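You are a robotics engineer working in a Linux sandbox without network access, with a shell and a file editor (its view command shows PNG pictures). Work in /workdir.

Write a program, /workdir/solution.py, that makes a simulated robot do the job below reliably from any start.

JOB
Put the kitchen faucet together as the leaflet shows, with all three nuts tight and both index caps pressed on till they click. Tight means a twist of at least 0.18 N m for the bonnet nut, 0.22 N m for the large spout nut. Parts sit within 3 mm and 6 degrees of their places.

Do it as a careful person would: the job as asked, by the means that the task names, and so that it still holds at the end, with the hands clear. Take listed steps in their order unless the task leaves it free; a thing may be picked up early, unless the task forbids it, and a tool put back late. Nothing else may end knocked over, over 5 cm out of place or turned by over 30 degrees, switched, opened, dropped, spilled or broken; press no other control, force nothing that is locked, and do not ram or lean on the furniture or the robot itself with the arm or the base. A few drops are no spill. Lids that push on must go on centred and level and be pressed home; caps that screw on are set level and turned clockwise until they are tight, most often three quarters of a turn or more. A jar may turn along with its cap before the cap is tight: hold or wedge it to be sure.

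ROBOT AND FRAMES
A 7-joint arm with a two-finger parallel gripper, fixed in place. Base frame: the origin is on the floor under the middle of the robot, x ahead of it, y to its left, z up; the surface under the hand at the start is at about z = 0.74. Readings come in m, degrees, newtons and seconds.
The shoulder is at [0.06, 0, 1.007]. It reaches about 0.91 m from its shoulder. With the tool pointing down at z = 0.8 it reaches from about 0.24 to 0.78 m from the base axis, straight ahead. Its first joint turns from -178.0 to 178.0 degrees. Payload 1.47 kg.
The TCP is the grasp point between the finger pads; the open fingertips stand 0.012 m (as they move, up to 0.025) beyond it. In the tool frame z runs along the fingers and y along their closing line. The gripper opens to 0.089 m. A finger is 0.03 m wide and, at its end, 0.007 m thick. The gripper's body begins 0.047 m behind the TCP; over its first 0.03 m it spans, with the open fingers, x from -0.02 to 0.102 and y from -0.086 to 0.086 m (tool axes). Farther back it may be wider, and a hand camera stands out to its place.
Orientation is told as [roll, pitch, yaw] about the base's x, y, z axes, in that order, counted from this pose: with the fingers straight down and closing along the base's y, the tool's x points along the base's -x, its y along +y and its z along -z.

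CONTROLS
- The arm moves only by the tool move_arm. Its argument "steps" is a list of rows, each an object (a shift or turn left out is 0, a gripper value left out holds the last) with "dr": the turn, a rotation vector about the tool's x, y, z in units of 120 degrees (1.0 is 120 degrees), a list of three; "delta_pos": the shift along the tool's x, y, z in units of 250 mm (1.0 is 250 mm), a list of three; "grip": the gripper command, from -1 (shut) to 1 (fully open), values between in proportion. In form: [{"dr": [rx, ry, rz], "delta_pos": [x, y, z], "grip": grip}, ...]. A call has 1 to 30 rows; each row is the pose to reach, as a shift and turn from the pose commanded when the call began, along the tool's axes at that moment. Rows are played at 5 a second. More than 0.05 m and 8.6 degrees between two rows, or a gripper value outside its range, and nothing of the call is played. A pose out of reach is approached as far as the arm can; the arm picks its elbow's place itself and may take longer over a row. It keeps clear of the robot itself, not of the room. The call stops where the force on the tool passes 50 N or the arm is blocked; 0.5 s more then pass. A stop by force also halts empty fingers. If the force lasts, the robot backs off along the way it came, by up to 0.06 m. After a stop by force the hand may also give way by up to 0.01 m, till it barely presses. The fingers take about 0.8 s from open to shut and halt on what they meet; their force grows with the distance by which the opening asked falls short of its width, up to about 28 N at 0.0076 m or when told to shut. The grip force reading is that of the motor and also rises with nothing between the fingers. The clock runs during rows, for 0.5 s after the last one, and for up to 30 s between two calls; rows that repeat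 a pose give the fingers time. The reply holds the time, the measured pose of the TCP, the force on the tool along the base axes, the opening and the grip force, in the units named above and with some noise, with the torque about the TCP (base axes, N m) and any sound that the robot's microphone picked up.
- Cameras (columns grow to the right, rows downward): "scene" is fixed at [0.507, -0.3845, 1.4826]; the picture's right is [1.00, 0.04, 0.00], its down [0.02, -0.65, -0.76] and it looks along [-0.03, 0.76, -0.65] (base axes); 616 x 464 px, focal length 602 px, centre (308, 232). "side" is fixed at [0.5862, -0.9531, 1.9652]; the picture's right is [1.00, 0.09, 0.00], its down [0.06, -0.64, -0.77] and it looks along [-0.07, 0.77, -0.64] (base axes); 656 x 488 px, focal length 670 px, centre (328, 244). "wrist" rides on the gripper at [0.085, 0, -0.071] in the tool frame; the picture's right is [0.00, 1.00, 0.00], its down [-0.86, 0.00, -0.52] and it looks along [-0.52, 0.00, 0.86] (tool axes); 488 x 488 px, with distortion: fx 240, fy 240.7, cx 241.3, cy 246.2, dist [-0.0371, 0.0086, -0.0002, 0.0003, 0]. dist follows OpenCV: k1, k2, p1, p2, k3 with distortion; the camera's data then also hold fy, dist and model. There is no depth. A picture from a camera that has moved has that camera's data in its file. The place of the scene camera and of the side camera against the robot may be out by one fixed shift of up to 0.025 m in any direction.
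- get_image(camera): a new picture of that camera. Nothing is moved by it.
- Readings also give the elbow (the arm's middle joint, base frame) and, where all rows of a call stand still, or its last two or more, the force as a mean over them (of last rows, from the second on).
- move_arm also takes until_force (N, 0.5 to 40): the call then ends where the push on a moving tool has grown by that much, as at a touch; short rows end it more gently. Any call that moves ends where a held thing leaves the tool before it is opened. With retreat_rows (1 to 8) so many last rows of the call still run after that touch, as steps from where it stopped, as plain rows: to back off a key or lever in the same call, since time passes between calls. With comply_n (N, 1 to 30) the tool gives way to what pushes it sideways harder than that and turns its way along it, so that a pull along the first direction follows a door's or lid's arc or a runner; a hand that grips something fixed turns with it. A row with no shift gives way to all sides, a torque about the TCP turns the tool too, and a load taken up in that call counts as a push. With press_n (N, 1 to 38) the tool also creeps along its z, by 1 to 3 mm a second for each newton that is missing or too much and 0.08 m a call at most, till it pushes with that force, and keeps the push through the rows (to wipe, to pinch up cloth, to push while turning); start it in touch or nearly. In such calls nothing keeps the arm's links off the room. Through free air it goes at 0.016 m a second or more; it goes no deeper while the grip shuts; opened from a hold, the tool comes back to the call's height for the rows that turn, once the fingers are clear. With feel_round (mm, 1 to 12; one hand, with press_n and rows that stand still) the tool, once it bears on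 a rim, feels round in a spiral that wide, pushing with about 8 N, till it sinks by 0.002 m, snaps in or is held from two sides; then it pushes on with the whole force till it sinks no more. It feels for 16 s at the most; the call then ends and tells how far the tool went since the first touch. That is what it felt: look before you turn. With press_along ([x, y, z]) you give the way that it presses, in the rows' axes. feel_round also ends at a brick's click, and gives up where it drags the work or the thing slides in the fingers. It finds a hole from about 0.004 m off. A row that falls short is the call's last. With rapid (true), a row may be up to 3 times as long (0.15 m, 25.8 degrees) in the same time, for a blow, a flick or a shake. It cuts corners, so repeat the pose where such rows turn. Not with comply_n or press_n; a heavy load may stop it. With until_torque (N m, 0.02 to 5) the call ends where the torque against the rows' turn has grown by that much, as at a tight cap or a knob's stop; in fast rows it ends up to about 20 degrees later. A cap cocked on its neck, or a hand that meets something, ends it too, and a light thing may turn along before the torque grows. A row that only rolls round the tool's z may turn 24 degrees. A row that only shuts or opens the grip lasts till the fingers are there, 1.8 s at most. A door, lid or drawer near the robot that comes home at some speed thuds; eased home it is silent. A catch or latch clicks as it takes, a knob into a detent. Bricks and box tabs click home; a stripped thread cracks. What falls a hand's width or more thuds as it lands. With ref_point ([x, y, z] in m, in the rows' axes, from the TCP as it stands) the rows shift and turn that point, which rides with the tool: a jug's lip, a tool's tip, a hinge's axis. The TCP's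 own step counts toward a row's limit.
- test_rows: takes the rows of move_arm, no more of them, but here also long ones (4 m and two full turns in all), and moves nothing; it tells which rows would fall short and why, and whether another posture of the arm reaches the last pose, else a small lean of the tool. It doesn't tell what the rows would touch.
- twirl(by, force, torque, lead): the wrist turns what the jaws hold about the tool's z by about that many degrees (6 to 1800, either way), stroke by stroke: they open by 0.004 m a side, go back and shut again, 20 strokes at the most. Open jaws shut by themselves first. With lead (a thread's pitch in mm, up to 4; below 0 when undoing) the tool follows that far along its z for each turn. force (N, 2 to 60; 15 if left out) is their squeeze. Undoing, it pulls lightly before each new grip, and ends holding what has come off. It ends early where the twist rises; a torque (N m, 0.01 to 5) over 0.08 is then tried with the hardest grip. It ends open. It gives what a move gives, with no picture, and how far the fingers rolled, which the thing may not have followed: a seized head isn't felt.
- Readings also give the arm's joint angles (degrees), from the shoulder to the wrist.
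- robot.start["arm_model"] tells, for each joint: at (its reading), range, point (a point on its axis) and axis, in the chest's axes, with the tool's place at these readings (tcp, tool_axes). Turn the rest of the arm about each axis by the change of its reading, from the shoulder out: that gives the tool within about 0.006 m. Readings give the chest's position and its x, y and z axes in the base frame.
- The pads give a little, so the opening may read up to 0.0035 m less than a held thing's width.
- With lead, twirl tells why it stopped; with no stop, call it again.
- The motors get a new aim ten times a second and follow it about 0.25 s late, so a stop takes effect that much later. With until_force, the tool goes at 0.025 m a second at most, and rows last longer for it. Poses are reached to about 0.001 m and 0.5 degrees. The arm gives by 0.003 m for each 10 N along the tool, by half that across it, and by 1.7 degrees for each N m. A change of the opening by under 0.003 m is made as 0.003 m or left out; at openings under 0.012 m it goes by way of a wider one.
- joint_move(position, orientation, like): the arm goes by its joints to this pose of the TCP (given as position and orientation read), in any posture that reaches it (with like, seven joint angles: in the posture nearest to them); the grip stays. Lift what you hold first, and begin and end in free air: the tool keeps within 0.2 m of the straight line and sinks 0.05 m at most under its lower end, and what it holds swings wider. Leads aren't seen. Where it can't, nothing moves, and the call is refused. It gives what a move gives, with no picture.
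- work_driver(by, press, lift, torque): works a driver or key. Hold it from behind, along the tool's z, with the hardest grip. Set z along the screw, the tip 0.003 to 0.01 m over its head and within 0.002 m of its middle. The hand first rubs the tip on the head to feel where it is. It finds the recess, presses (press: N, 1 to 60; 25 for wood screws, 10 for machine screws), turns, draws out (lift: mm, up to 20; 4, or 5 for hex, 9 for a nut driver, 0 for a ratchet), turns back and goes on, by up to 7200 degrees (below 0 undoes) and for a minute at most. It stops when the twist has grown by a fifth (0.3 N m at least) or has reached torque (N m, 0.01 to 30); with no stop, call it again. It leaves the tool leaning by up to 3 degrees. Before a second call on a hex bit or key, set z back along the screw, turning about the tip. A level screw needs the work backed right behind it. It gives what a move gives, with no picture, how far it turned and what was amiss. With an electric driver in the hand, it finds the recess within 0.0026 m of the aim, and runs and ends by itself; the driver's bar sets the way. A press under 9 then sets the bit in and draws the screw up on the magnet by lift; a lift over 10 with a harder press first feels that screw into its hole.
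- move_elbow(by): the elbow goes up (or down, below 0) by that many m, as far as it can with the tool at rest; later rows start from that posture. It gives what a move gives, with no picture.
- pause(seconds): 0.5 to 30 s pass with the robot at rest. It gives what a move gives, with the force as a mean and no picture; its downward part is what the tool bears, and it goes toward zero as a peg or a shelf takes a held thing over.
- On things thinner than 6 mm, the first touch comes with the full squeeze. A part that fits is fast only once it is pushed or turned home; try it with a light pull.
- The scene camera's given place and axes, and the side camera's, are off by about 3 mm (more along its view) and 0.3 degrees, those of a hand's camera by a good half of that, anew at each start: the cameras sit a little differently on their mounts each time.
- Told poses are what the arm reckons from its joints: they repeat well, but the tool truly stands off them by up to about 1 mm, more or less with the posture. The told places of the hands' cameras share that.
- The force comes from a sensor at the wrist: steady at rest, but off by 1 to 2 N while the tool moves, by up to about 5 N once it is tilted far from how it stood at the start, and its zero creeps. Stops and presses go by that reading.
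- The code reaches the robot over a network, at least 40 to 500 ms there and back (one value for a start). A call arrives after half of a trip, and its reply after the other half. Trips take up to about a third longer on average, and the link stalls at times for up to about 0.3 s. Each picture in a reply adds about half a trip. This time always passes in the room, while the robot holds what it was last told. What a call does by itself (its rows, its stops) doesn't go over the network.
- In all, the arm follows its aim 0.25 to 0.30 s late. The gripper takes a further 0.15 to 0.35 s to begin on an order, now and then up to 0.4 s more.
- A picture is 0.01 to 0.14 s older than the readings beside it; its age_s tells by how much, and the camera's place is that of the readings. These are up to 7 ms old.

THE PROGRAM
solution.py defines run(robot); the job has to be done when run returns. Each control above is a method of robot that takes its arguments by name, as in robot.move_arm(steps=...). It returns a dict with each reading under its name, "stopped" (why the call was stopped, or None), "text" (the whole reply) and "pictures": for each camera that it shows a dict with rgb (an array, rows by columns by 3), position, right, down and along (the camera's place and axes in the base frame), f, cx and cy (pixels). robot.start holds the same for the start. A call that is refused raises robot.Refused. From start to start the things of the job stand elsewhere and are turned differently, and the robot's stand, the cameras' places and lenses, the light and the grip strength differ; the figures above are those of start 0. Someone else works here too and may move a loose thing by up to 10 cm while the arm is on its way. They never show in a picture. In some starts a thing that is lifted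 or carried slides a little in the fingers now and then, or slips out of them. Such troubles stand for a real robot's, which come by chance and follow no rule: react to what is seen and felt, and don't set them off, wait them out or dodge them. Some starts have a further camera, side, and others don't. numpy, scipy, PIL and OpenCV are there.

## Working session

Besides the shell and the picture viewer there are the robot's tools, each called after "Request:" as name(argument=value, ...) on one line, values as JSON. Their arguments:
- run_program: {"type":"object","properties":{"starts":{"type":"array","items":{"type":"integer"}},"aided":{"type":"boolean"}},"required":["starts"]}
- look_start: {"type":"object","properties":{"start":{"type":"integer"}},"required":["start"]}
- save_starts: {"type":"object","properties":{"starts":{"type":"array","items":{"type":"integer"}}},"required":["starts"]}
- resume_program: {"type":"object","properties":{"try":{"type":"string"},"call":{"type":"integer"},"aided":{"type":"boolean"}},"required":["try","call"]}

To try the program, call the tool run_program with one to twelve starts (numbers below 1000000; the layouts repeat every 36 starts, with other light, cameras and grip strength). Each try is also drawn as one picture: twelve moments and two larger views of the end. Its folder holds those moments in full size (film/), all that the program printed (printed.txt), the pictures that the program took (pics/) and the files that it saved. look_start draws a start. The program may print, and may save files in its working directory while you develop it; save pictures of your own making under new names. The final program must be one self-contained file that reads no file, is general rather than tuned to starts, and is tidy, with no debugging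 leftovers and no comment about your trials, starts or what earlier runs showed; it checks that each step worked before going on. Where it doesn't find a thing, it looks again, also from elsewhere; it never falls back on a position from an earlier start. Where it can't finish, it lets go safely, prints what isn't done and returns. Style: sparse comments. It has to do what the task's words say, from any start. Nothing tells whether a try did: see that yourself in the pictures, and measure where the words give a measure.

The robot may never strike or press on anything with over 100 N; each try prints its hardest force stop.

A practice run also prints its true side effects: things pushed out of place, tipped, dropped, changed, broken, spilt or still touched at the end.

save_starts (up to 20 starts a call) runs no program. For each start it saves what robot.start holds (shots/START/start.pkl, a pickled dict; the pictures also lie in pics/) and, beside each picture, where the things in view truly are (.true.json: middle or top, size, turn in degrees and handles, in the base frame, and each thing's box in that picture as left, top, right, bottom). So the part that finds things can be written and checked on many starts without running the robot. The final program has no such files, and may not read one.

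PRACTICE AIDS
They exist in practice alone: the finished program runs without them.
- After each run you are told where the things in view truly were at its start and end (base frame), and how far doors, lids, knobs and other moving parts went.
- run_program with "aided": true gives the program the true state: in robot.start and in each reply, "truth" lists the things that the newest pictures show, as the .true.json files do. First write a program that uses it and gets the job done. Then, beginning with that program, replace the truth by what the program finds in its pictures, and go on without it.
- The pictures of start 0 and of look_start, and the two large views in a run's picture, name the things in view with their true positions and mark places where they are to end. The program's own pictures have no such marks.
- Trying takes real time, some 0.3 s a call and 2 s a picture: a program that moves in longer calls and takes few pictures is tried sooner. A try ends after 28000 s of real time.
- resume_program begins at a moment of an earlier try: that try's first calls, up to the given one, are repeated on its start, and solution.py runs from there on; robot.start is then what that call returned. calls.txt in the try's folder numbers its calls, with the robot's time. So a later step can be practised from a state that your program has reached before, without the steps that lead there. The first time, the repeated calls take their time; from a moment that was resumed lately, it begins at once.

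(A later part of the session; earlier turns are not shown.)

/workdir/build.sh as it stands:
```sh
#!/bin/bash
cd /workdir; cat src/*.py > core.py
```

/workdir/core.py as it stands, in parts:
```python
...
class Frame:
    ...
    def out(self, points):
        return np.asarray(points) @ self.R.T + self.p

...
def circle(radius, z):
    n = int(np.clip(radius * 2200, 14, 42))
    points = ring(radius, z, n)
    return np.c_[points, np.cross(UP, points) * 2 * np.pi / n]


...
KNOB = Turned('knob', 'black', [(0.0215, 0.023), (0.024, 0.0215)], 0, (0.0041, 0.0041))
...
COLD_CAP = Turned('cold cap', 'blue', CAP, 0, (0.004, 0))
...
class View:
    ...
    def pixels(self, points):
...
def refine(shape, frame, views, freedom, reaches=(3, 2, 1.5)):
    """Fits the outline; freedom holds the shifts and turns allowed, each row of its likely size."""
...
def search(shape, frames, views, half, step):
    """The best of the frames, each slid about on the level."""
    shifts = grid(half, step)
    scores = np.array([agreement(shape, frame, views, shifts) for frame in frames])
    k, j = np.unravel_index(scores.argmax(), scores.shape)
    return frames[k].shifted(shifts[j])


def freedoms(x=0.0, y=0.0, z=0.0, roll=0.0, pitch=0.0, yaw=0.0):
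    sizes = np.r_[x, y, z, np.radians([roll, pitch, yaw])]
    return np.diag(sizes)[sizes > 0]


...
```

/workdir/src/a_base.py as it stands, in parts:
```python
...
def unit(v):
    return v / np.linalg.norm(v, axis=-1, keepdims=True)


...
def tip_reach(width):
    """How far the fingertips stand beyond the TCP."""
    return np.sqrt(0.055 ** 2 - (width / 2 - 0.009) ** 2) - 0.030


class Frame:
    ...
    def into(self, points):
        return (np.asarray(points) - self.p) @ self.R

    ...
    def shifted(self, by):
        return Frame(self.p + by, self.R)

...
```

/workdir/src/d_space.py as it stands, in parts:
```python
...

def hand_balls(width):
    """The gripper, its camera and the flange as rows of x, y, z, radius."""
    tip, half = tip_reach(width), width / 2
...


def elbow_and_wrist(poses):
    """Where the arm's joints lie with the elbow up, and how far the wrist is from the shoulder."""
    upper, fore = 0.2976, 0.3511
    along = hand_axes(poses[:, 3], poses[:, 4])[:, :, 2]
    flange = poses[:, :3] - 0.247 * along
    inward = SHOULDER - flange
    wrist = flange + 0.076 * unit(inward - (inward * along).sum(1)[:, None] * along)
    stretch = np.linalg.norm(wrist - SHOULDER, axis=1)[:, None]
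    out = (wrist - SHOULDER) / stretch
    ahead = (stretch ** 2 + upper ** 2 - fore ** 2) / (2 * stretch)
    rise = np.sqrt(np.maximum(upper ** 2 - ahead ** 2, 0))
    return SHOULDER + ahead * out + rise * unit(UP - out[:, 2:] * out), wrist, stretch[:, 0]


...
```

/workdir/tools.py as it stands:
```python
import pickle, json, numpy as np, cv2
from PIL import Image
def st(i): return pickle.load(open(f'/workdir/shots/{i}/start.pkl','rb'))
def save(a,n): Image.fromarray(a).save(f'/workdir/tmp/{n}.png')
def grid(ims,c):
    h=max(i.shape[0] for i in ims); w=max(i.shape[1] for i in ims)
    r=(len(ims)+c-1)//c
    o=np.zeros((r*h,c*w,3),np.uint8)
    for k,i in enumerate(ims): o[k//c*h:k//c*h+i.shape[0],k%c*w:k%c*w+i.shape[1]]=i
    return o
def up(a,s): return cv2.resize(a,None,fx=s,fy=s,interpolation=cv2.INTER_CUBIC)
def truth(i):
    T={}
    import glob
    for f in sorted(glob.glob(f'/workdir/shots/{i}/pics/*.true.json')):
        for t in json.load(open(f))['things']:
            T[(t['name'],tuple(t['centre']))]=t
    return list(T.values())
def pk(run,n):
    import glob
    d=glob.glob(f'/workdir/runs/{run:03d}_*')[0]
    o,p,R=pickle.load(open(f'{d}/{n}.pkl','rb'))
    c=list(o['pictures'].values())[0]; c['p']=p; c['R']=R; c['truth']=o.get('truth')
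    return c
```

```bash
                if round(final) not in costs:
                    found = place(in_hand, final)
                    costs[round(final)] = found and found[1]
                return costs[round(final)]
            return then

        grasp = self.choose_grasp(part, 0, cost_of(lambda in_hand, _: self.port_pose(part.shape, in_hand, port)))
        if grasp:
            return grasp, None
        for final_slant in (0, part.shape.side_lean, -part.shape.side_lean):
            grasp = self.choose_grasp(part, final_slant, cost_of(
                lambda in_hand, final: self.resting_place(part.shape, in_hand, final, [part])))
            if grasp:
                return grasp, final_slant
        raise Failed(f'the {part.shape.name} cannot be gripped where it lies')

    # ------------------------------------------------------------ handling

    def spot_again(self, part, views):
        """Refits a part to new pictures; raises if it, or something near it, has been moved."""
        bench = self.bench
        views = [bench.unhidden(view) for view in views]
        point = part.frame.out(UP * part.shape.band_level)
        best = bench.readings([part.shape], point, views, spread=0.007)[0]
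        if best.score < 0.35:
            raise Failed(f'the {part.shape.name} is not where it was')
        part.frame, part.score = best.frame, best.score
        for colour, spot in bench.spots(views, 0.45):
            known = any(np.linalg.norm((spot - other.frame.p)[:2]) < other.shape.radius + 0.022 for other in bench.parts if other.loose)
            if not known and np.linalg.norm(spot - point) < 0.08 and self.stranger(colour, spot, views):
                raise Failed('a part has been moved')

    def stranger(self, colour, spot, views):
        shapes = [part.shape for part in self.bench.parts if part.loose and part.shape.hue == colour]
        return any(reading.score > 0.6 for reading in self.bench.readings(dict.fromkeys(shapes), spot, views, 1))

    def pick(self, part, port):
        """Takes a loose part; returns None if it can go straight to its port, else the slant to rest it at."""
        arm = self.arm
        for _ in range(3):
            grasp, final_slant = self.plan(part, port)
            if np.linalg.norm(grasp.above[:3] - arm.tool.p) < 0.012 and np.abs(grasp.above - arm.pose)[3:].max() < 12:
                break
            self.travel_open(grasp.above, grasp.opening)
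            self.spot_again(part, [self.view()])
        arm.grip(grasp.opening)
        near = grasp.pose + (grasp.above - grasp.pose) * 0.6
        arm.glide(tool_at(near))
        arm.glide(tool_at(grasp.pose), until_force=6)
        if arm.stopped:
            raise Failed(f'the fingers met something on the way to the {part.shape.name}')
        arm.glide(tool_at(grasp.pose))
        if agreement(part.shape, self.bench.settle(part.shape, part.frame, [view := self.view()]), [view])[0] < 0.3:
            raise Failed(f'the {part.shape.name} is not between the fingers')
        self.take(part, grasp.closed)
        arm.glide(tool_at(grasp.above))
        self.check_hold(grasp.closed)
        return final_slant

    def travel_open(self, goal, opening):
        if abs(self.arm.width - opening) > 0.003 and self.space(opening).clearance(self.arm.pose, 0)[0] > 0.005:
            self.arm.grip(opening)
        self.travel(goal)

    def take(self, part, width):
        """Shuts the fingers; they centre the part and lay its axis along the pads."""
        self.arm.grip(0)
        if not width - 0.0035 < self.arm.width < width + 0.003:
            raise Failed(f'the {part.shape.name} was not gripped properly')
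        seen = self.arm.tool.inverse() @ part.frame
        level = Rotation.align_vectors([unit(seen.axis * [1, 0, 1])], [seen.axis])[0].as_matrix()
        self.held, self.in_hand = part, Frame(seen.p * [1, 0, 1], level @ seen.R)

    def check_hold(self, width):
        if self.arm.width < width - 0.005:
            name, self.held = self.held.shape.name, None
            raise Failed(f'the {name} slipped out of the fingers')

    def look_at_load(self):
        """Follows a part that has slid in the fingers."""
        shape, tool, views = self.held.shape, self.arm.tool, [self.view()]
        slide = np.array([[0.003, 0, 0, 0, 0, 0], [0, 0, 0.003, 0, 0, 0], [0, 0, 0, 0, 0.08, 0]])
        freedom = np.c_[slide[:, :3] @ tool.R.T, slide[:, 3:] @ tool.R.T]
        frame = tool @ self.in_hand
        fitted = refine(shape, frame, views, freedom, (5, 3, 2))
        return tool.inverse() @ fitted, agreement(shape, frame, views)[0], agreement(shape, fitted, views)[0]

    def release(self, opening, height=0.0):
        """Lets go without load and draws the hand up."""
        arm = self.arm
        if arm.force[2] > 3:
            arm.press(1, 8, comply_n=1)
        part, self.held = self.held, None
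        if part:
            part.frame = arm.tool @ self.in_hand
        arm.grip(opening)
        self.withdraw(height)

    def withdraw(self, height=0.0):
        space = self.space(floor=-1)
        pose = self.arm.pose
        rise = max(self.bench.level + max(CRUISE, height) - space.lowest(pose), 0.0)
        if rise > 0:
            self.arm.glide(tool_at(moved(pose, UP * rise)), 0.03)

    def set_down(self, final_slant):
        """Rests the held part on a clear bit of the table."""
        part, arm = self.held, self.arm
        width = arm.width
        own = np.degrees(np.arctan2(self.in_hand.axis[0], -self.in_hand.axis[2]))
        place = self.resting_place(part.shape, self.in_hand, wrap(own + final_slant), [part])
        if place is None:
            raise Failed('no room to set a part down')
        self.travel(moved(place[0], UP * CRUISE))
        self.check_hold(width)
        arm.glide(tool_at(moved(place[0], UP * 0.012)))
        arm.glide(tool_at(moved(place[0], UP * -0.004)), until_force=3)
        self.release(width + 0.024)

    def insert(self, port):
        """Seats the held part on its port and lets go."""
        part, arm = self.held, self.arm
        shape, fit, width = part.shape, FITS[part.shape], arm.width
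        pose, _ = self.port_pose(shape, self.in_hand, port)
        travel = fit.entry - fit.seat
        self.travel(moved(pose, UP * (travel + 0.015)))
        self.check_hold(width)
        self.look_at_load()
        seat = tool_at(pose)
        self.sink(seat, travel, fit.push, 0.003 if fit.probe is not None else 0.002)
        self.check_hold(width)
        part.port = port
        self.release(width + 0.016, DECK.height + fit.seat + shape.height + 0.012 if fit.entry < 0.05 else DECK.height + 0.066)
        part.frame = Frame(self.bench.port(port) + UP * (fit.seat + shape.height / 2), spin(UP, pose[3] + 90))

    def sink(self, seat, travel, push, slack):
        """Lowers the tool to a frame, feeling for the hole if the load bears on a rim."""
        arm = self.arm

        def short():
            return arm.tool.p[2] - seat.p[2]

        for spiral in (3, 5):
            arm.glide(seat.shifted(UP * (travel + 0.004)))
            arm.glide(seat.shifted(UP * -0.002), until_force=2.5)
            for _ in range(2):
                before = short()
                if before > slack:
                    arm.press(push, feel_round=spiral)
                if slack < short() < travel - 0.002:
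                    arm.press(push, 14, comply_n=1.5)
                if short() < slack:
                    return
                if before - short() < 0.002:
                    break
            arm.glide(arm.tool.shifted(UP * (travel + 0.006 - short())))
        raise Failed('the part did not go into its place')

    def over_port(self, port, height, width, azimuths, sweep=0, spot=None):
        """The most upright hand pose on a port's axis that can also turn clockwise by the sweep."""
        point = self.bench.port(port) + UP * height
        space = self.space(width, [part for part in self.bench.parts if part.port == port])
        space.solids = [solid for solid in space.solids if solid.distance(self.bench.port(port)) > 0.003]
        best = np.inf, None
        for tilt, azimuth in itertools.product((0, 8, 15, 22, 30, 40), azimuths):
            poses = np.array([holding(point, azimuth - turn, tilt, width, spot(tilt)) for turn in range(0, sweep + 1, 15)])
            swing = np.abs(poses[:, 3] - heading(point - SHOULDER)).max()
            if tilt / 10 + swing / 100 < best[0]:
                gap = space.clearance(np.r_[poses, moved(poses, UP * 0.06)]).min()
                if gap > 0.004 and tilt / 10 + swing / 100 + self.squeeze(gap) < best[0]:
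                    best = tilt / 10 + swing / 100 + self.squeeze(gap), poses[0]
        if best[1] is None:
            raise Failed(f'the {port} port is out of reach')
        return best[1]

    def press_home(self, part):
        """Presses on the part's top with the fingertips and checks its height, and a cap's click."""
        arm, fit = self.arm, FITS[part.shape]
        pose = self.over_port(part.port, fit.seat + part.shape.height, fit.probe, range(0, 360, 15),
                              spot=lambda tilt: (-0.0145 * (tilt > 0), 0))
        arm.grip(fit.probe)
        self.travel(moved(pose, UP * 0.025))
        arm.glide(tool_at(moved(pose, UP * 0.008)))
        arm.glide(tool_at(moved(pose, UP * -0.004)), until_force=3)
        home = False
        for force in (16, 26, 38, 46):
            if force < 40:
                arm.press(force, 12)
            else:
                arm.glide(arm.tool.shifted(UP * -0.0025), 0.0005)
            proud = arm.tool.p[2] - pose[2]
            if proud < -0.004:
                break
            clicked = any('snap' in sound or 'click' in sound for sound in arm.sounds)
            home = proud < 0.002 and force >= fit.push and (clicked or fit is not CAP_FIT)
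            if home:
                break
        arm.glide(tool_at(moved(pose, UP * 0.03)))
        if not home:
            raise Failed(f'the {part.shape.name} is not home')

    def twist(self, centre, rest):
        """The steady torque that the hand bears about an upright axis, counted from a reading at rest."""
        readings = []
        for _ in range(3):
            self.arm.rest()
            readings.append((self.arm.torque + np.cross(self.arm.tool.p - centre, self.arm.force - rest[0]))[2] - rest[1])
        return np.mean(readings)

    def tighten(self, part):
        """Screws a nut down in strokes of one flat, until it bears the twist."""
        arm, fit, centre = self.arm, FITS[part.shape], self.bench.port(part.port)
        opening = fit.width + 0.02
        pose = self.over_port(part.port, fit.seat - NUT_TRAVEL + fit.hold + 0.002, opening, part.frame.yaw + np.arange(30, 390, 60), 75,
                              lambda tilt: pad_spot((tilt, fit.hold - 0.002)))
        start = tool_at(pose).shifted(-tool_at(pose).axis * (tip_reach(fit.width) - tip_reach(opening)))

        def turned(degrees):
            return start.turned(spin(UP, -degrees), centre)

        arm.grip(opening)
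        self.travel(moved(pose, UP * 0.06))
        arm.glide(start, until_force=6)
        if arm.stopped:
            raise Failed(f'the fingers met the {part.shape.name}')
        total, begin = 0.0, 0.0
        for _ in range(36):
            arm.glide(turned(begin))
            arm.rest()
            rest = arm.force, arm.torque[2]
            arm.grip(0)
            if abs(arm.width - fit.width) > 0.004:
                raise Failed(f'the {part.shape.name} is not on its port')
            arm.play([turned(angle) for angle in np.linspace(begin, begin + 60, 9)[1:]], until_torque=0.15)
            if arm.stopped:
                for _ in range(12):
                    twist = self.twist(centre, rest)
                    if twist > TIGHT or twist < 0.03 and _ > 3:
                        break
                    arm.play([arm.tool.turned(spin(UP, -1), centre)] * 2)
                if twist > TIGHT:
                    break
            reached = wrap(start.yaw - arm.tool.yaw)
            total += reached - begin
            begin = wrap(reached, 60) if abs(reached - begin - 60) > 3 else begin
            arm.grip(opening)
            arm.play([turned(angle) for angle in np.linspace(reached, begin, 9)[1:]])
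        else:
            raise Failed(f'the {part.shape.name} does not get tight')
        part.frame = part.frame.shifted(-UP * NUT_TRAVEL)
        arm.play([arm.tool.turned(spin(UP, 0.5), centre)])
        arm.grip(opening)
        self.withdraw(DECK.height + 0.066)
        if total < 360:
            raise Failed(f'the {part.shape.name} jammed')

    # ------------------------------------------------------------ the spout

    def spout_grasp(self, spout, seated):
        """A grasp of the riser from the side that is free both where the spout is and where it goes."""
        best = None
        others = self.space(0.05, [spout])
        itself = Space(SPOUT.solids(spout.frame), 0.05)
        for tilt, azimuth in itertools.product(range(35, 81, 5), spout.frame.yaw + np.arange(0, 360, 10)):
            poses = [holding(frame.out(UP * SPOUT_HOLD), azimuth + frame.yaw - spout.frame.yaw, tilt, 0.02, (0, 0.017))
                     for frame in (spout.frame, seated)]
            backs = [moved(pose, -0.075 * tool_at(pose).axis) for pose in poses]
            stations = np.array(poses + backs + [moved(pose, UP * 0.06) for pose in poses])
            gap = others.clearance(stations).min()
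            if gap > 0.004:
                gap = min(gap, itself.least(poses[0], backs[0]))
                cost = abs(tilt - 60) / 40 + self.squeeze(gap) + np.abs(stations[:, 3] - heading(stations[:, :3] - SHOULDER)).max() / 150
                if gap > 0.004 and (best is None or cost < best[0]):
                    best = cost, poses, backs
        if best is None:
            raise Failed('the spout cannot be gripped')
        return best[1:]

    def fit_spout(self):
        arm, bench = self.arm, self.bench
        spout = next(part for part in bench.parts if part.shape is SPOUT)
        seated = Frame(bench.port('middle') + UP * SPOUT_SEAT, bench.deck.R)
        arm.grip(0.05)
        views = self.look(spout.frame.out([0, -0.03, 0.08]), 0.26, 0, 20)
        (grip, _), (back, _) = self.spout_grasp(spout, seated)
        self.travel(back)
        spout.frame = refine(SPOUT, spout.frame, views + [self.view()], freedoms(0.0003, 0.0003, 0, 0.3, 0.3, 2))
        upright = Frame(spout.frame.p, spin(UP, spout.frame.yaw))
        hold = upright.inverse() @ tool_at(holding(upright.out(UP * SPOUT_HOLD), *grip[3:], 0.02, (0, 0.017)))
        arm.glide(spout.frame @ hold, until_force=6)
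        arm.glide(spout.frame @ hold)
        self.take(spout, 0.02)
        self.in_hand = hold.inverse()
        arm.glide(arm.tool.shifted(spout.frame.axis * 0.05), until_force=20)
        seat = seated @ hold
        self.travel(moved(self.arm_pose(seat), UP * (SPOUT.foot + 0.02)))
        self.check_hold(0.02)
        self.look_at_load()
        self.sink(seat, SPOUT.foot, 12, 0.002)
        arm.press(16, 12, comply_n=1.5)
        arm.press(1, 8, comply_n=1)
        spout.frame, spout.port, self.held = seated, 'middle', None
        arm.grip(0.05)
        arm.glide(arm.tool.shifted(-0.075 * arm.tool.axis))
        views = [self.view()] + self.look(seated.out([0, -0.03, 0.08]), 0.26, 0, 20)
        spout.frame = refine(SPOUT, seated @ Frame([0, 0, 0], spin([1, 0, 0], 2.5)), views, freedoms(0.0005, 0.0005, 0.002, 1, 1, 5), (8, 5, 3, 2))

    @staticmethod
    def arm_pose(tool):
        ahead = np.cross(UP, tool.R[:, 1])
        return pose_of(tool.p, heading(ahead), np.degrees(np.arctan2(tool.axis @ ahead, -tool.axis[2])))

    # ------------------------------------------------------------ the steps

    def assemble(self, shape, port):
        if shape is SPOUT:
            return self.fit_spout()
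        part = next((part for part in self.bench.parts if (part.shape, part.port) == (shape, port)), None)
        if part is None:
            loose = [part for part in self.bench.parts if part.shape is shape and part.loose]
            if not loose:
                raise Failed(f'the {shape.name} was not found')
            part = min(loose, key=lambda part: np.linalg.norm(part.frame.p - self.bench.port(port)))
            for _ in range(4):
                final_slant = self.pick(part, port)
                if final_slant is None:
                    break
                self.set_down(final_slant)
            else:
                raise Failed(f'the {shape.name} could not be turned upright')
            self.arm.sounds.clear()
            self.insert(port)
        if shape.hexagon:
            self.tighten(part)
        else:
            self.press_home(part)

    def recover(self, attempt):
        if self.held:
            self.withdraw()
            self.set_down(0)
        else:
            self.withdraw(0.16)
        self.survey(0.04 * ((attempt + 1) % 3 - 1))

    def run(self):
        self.study_table()
        while self.todo:
            for attempt in range(5):
                try:
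                    self.assemble(*self.todo[0])
                    break
                except Failed as trouble:
                    print(f'{trouble}; trying again')
                    self.recover(attempt)
            else:
                raise Failed('too many tries')
            self.todo.pop(0)


def run(robot):
    job = Job(robot)
    try:
        job.run()
    except Failed as trouble:
        print(f'Stopped: {trouble}. Not done: ' + ', '.join(f'{shape.name} ({port})' for shape, port in job.todo))
E
python - <<'E'
s=open('/workdir/src/f_bench.py').read()
s=s.replace("def spots(self, views):","def spots(self, views, least=0.22):").replace("(peaks > 0.22)","(peaks > least)")
open('/workdir/src/f_bench.py','w').write(s)
s=open('/workdir/src/d_space.py').read()
s=s.replace("    def least(self","""    def lowest(self, pose):
        return (tool_at(pose).out(self.balls[:, :3])[:, 2] - self.balls[:, 3]).min()

    def least(self""")
open('/workdir/src/d_space.py','w').write(s)
E
./build.sh; cat > t8.py <<'E'
# offline grasp planning on the true layouts
from dev import *
import tools
def world(i):
    T=tools.truth(i); deck=true_deck(T); S=[t for t in T if 'goose' in t['name']][0]
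    deck=deck.shifted([0,0,.078]); J=Job.__new__(Job); J.held=None; J.rng=np.random.default_rng(0)
    B=J.bench=Bench.__new__(Bench); L=[t for t in T if 'leaf' in t['name']]
    lx=deck.into(L[0]['centre'])[0] if L else 0
    B.fixtures={DECK:deck,LEAFLET:deck@Frame([lx,.083,-.078]),RACK:deck@Frame([-.28,-.035,-.053]),SPOUT_STAND:deck@Frame([.28,.015,-.04])}
    B.parts=[Part(SPOUT,deck@Frame([.28,.015,-.04],spin([1,0,0],1.8)))]
    for sh,fr,t in true_parts(T):
        if t['tilt']>45: fr=Frame(fr.p,spin(UP,t['yaw'])@spin([0,1,0],81))
        else: fr.p[2]=.74+sh.height/2
        B.parts.append(Part(sh,fr))
    return J
if __name__=='__main__':
  for i in eval(sys.argv[1]):
    J=world(i); out=[]; t0=time.time()
    for sh,port in STEPS:
        try:
            if sh is SPOUT:
                sp=J.bench.parts[0]; P,_=J.spout_grasp(sp,Frame(J.bench.port('middle')+UP*.013,J.bench.deck.R)); out.append('sp %d/%d'%(wrap(P[0][3]-J.bench.deck.yaw-90),P[0][4])); continue
            L=[p for p in J.bench.parts if p.shape is sh and p.loose]
            if not L: out.append('?'); continue
            p=min(L,key=lambda part: np.linalg.norm(part.frame.p-J.bench.port(port)))
            try:
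                g,fs=J.plan(p,port); gap=J.space(g.opening,[p]).least(g.pose,g.above)
                out.append('%d/%d%s%s'%(g.pose[3]-heading(g.pose[:3]-SHOULDER),g.pose[4],'' if gap>.008 else '(%.0f)'%(gap*1e3),'' if fs is None else 'S%d'%fs))
            except Failed as e: out.append('FAIL[%s %s]'%(sh.name,J.bench.deck.into(p.frame.p)[:2].round(3)))
            f=FITS[sh]; p.port=port; p.frame=Frame(J.bench.port(port)+UP*(f.seat+sh.height/2))
            if sh.hexagon: q=J.over_port(port,.005,f.width+.02,np.arange(30,390,60),75,lambda t:pad_spot((t,f.hold-.002)))
            else: q=J.over_port(port,f.seat+sh.height,f.probe,range(0,360,15),spot=lambda t:(-.0145*(t>0),0))
            if q[4]: out[-1]+='^%d'%q[4]
        except Failed as e: out.append('FAIL '+str(e))
    print(i,' '.join(out),'%.0fs'%(time.time()-t0),flush=True)
E
python t8.py 'range(36)'
```

```text
0 -4/10 -25/10 -1/0 -22/0 -29/0 -39/0 0/0 -3/0 -2/0 4/0 sp -70/60 2s
1 1/0 -1/0 -8/0 9/0 -59/0 27/0 0/0 -35/10(6) 107/10 26/0 sp -80/60 2s
2 0/20 3/0 55/0 -2/0 -7/20 43/0 1/10 -1/0 -2/0 0/0 sp -70/60 2s
3 -4/0 -3/0 3/10 -25/0 4/0 2/0 11/0 54/10 -46/10 -17/0 sp -70/60 2s
4 1/0 -2/0 0/0 -15/0 -22/0 FAIL[large nut [ 0.103 -0.068]] -2/0 0/0 -3/0 -121/10(6) sp -70/60 2s
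5 2/0 -4/0 -32/0 44/0(4) 29/0 41/0 -2/0 14/20 -13/0 FAIL[cold cap [0.31  0.092]] sp -80/60 2s
6 -3/0 -1/0 -4/0 -4/0 -47/30 -37/0 1/0 -20/0 1/0 -1/0 sp -70/60 2s
7 2/0 -3/0 -6/0 66/0 30/10 -50/0 0/0 68/20 0/0 48/0 sp -80/60 2s
8 0/0 -3/0 -1/0 -6/0 11/10 7/0 3/0 -3/0 FAIL[hot cap [-0.094  0.058]] -19/0 sp -70/60 2s
9 0/0 2/0 0/0 -13/0 -12/0 -39/30 2/0 -35/45 1/0 -13/0 sp -69/60 2s
10 -3/0 0/0 2/0 -26/0 -1/20 -25/0 -1/10 -4/0 23/0(8) 0/0 sp -80/60 2s
11 -3/0 -4/0 8/0 -18/0 -43/20 78/10 0/0 -1/0 -3/0 FAIL[cold cap [0.324 0.098]] sp -69/60 2s
12 1/0 0/10^8 0/0 80/10 -37/0 -15/0 -1/0 -6/20^8 -5/30 -13/10^8 sp -60/60 2s
13 -3/0 -4/0 3/0 10/0 27/0 -33/0 3/0 1/0 -1/0 -3/0 sp -70/60 2s
14 0/0 -4/0 72/0 4/0 0/0 39/10 -3/0 3/0 4/0 -21/0 sp -80/60 2s
15 -4/0 -3/0 4/0 -12/10 17/0 41/0 -2/0 -101/0 4/0 34/0 sp -69/60 2s
16 -4/0 -23/0 3/0 45/10 98/0 7/0 -2/0 0/0 54/0 4/0 sp -80/60 2s
17 2/0 0/10 20/0 -12/0 -35/0 61/0 79/0 47/38 FAIL[hot cap [-0.006 -0.061]] -30/30 sp -70/60 2s
18 -3/0 11/20^15 2/10^8 77/10 48/20^30 15/10^8 -4/0 27/20^15 0/0 34/38^15 sp -60/60 3s
19 0/0 2/10^8 0/0 16/0 -27/30 -18/0 4/0 -7/20(5)^8 -3/0 29/20(8)^8 sp -70/60 2s
20 -3/0 0/10^15 -2/0 0/0 28/10^15 -6/0 10/0 1/20^15 FAIL[hot cap [-0.09  -0.067]] -38/10^15 sp -60/60 2s
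21 2/0 2/0 -24/0 -21/0 26/0 -25/0 36/0 -31/0 12/0 -31/30 sp -69/60 2s
22 -76/61(8) -2/10^15 2/0 8/0 25/10^8 -106/10(3) 3/0 62/10^8 -3/0 24/38^15 sp -80/60 2s
23 4/0 -30/30^8 0/0 76/0 70/10^8 19/0 -33/0 -3/10^8 -47/0 2/10^8 sp -60/60 2s
24 3/0 -1/0 -2/0 -13/0 46/0 -56/0 -2/0 -4/0 -26/0 7/0 sp -80/60 2s
25 3/0 2/0 -11/0 -54/0 -48/30 -50/0 -1/0 -10/0 3/0 3/0 sp -80/60 2s
26 0/0 4/10^15 69/0 -11/0 -17/10^15 100/0 10/0 -4/10^15 3/0 -2/10^15 sp -70/60 2s
27 0/0 1/10^8 8/0(5) -73/0 26/0 -17/0 3/10 -38/10(2)^8 14/0 -4/10^8 sp -60/60 2s
28 -3/0 -1/10^8 88/0 -4/0 -36/30 1/0 4/0 10/10^8 4/0 17/10^8 sp -70/60 2s
29 4/0 -3/0 -3/0 21/0 FAIL[bonnet nut [0.213 0.031]] -19/0 4/0 22/0 2/0 -3/0 sp -80/60 2s
30 -1/0 3/0 25/0 -2/0 -13/0 0/0 30/0 6/0 18/-15 FAIL[cold cap [-0.044 -0.058]] sp -70/60 2s
31 0/0 -1/10^15 -2/0 4/0 14/10^15 -42/0 -39/0 -9/10^15 65/0 -27/38^15 sp -60/60 2s
32 -2/0 3/0 -4/0 -29/0 -95/10(6) -22/0 -33/10 42/20 -2/0 -44/0 sp 60/60 2s
33 2/0 3/0 16/0 -44/0 -14/0 -21/0 -3/0 -4/0 -4/20 26/30(7) sp -70/60 2s
34 3/0 3/0 -3/0 -25/0 28/0 -18/10 -4/0 3/0 0/0 FAIL[cold cap [-0.043  0.056]] sp -80/60 2s
35 1/0 -27/0S-81^8 3/10 -13/0 -17/10 -1/0 3/0 -29/10^8 13/10 -25/10^8 sp -70/60 3s
```

```bash
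cd /workdir; python - <<'E'
s=open('src/d_space.py').read()
a=s.index("def hand_balls"); b=s.index("def elbow_and_wrist")
s=s[:a]+'''def hand_balls(width):
    """The gripper, its camera and the flange as rows of x, y, z, radius."""
    tip, half = tip_reach(width), width / 2
    side = [(x, half + 0.0035, tip - z, 0.0038) for x in (-0.0117, -0.004, 0.004, 0.0117) for z in (0.0035, 0.011)]
    side += [(x, half + 0.007, tip - z, 0.007) for x in (-0.0085, 0, 0.0085) for z in (0.022, 0.035)]
    side += [(0, half + 0.014, tip - 0.05, 0.016), (0, half + 0.025, tip - 0.07, 0.016), (0, half + 0.03, tip - 0.088, 0.014),
             (0, 0.033, -0.066, 0.022), (0, 0.011, -0.066, 0.022), (0, 0.025, -0.095, 0.031), (0, 0.018, -0.125, 0.04)]
    side += [(-0.044, 0.006, z, 0.014) for z in (-0.086, -0.103, -0.12)]
    side += [(x, 0.007, z, 0.009) for x, z in ((0.0825, -0.08), (0.0935, -0.0735), (0.099, -0.083), (0.088, -0.09))]
    middle = [(0, 0, -0.165, 0.052), (0, 0, -0.205, 0.05), (0, 0, -0.25, 0.058), (0.068, 0, -0.098, 0.01), (0.05, 0, -0.11, 0.01)]
    return np.r_[side, np.array(side) * [1, -1, 1, 1], middle]


'''+s[b:]
open('src/d_space.py','w').write(s)
E
./build.sh; cat > t9.py <<'E'
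from dev import *
import tools
ims=[]
c=tools.pk(13,'h0'); v=View(c)
# shift of the scene camera from the knob on the cold port and the loose knob
known=[(KNOB,Frame([.247,.4,.752])),(COLD_CAP,Frame([.6128,.2564,.865]))]
sh=np.zeros(3); A=np.zeros((3,3)); b=np.zeros(3)
for s,f in known:
    g=refine(s,search(s,[f],[v],.03,.001),[v],freedoms(.004,.004)); d=unit(g.p-v.camera.p); M=np.eye(3)-np.outer(d,d); A+=M; b+=M@(f.p-g.p)
sh=np.linalg.solve(A+np.eye(3)*1e-3,b); print(sh)
for k,w in zip((0,1,2,4,5),(.089,.02,.089,.02,.05)):
    c=tools.pk(13,'h%d'%k); v=View(c); v.camera=v.camera.shifted(sh); T=Frame(c['p'],c['R']); im=up(c['rgb'],3).copy()
    for x in hand_balls(w):
        P=T.out(x[:3]); u=v.pixels(P)*3+1; cv2.circle(im,tuple(np.rint(u).astype(int).tolist()),int(x[3]*602*3/v.camera.into(P)[2]),(0,255,0),1)
    u=(v.pixels(c['p']+[0,0,.08])*3).astype(int); ims.append(np.pad(im,((400,400),(400,400),(0,0)))[u[1]+400-300:u[1]+400+330,u[0]+400-300:u[0]+400+440])
save(tile(ims,3),'a')
E
python t9.py
```

```text
[ 0.0073 -0.0114 -0.0098]
```

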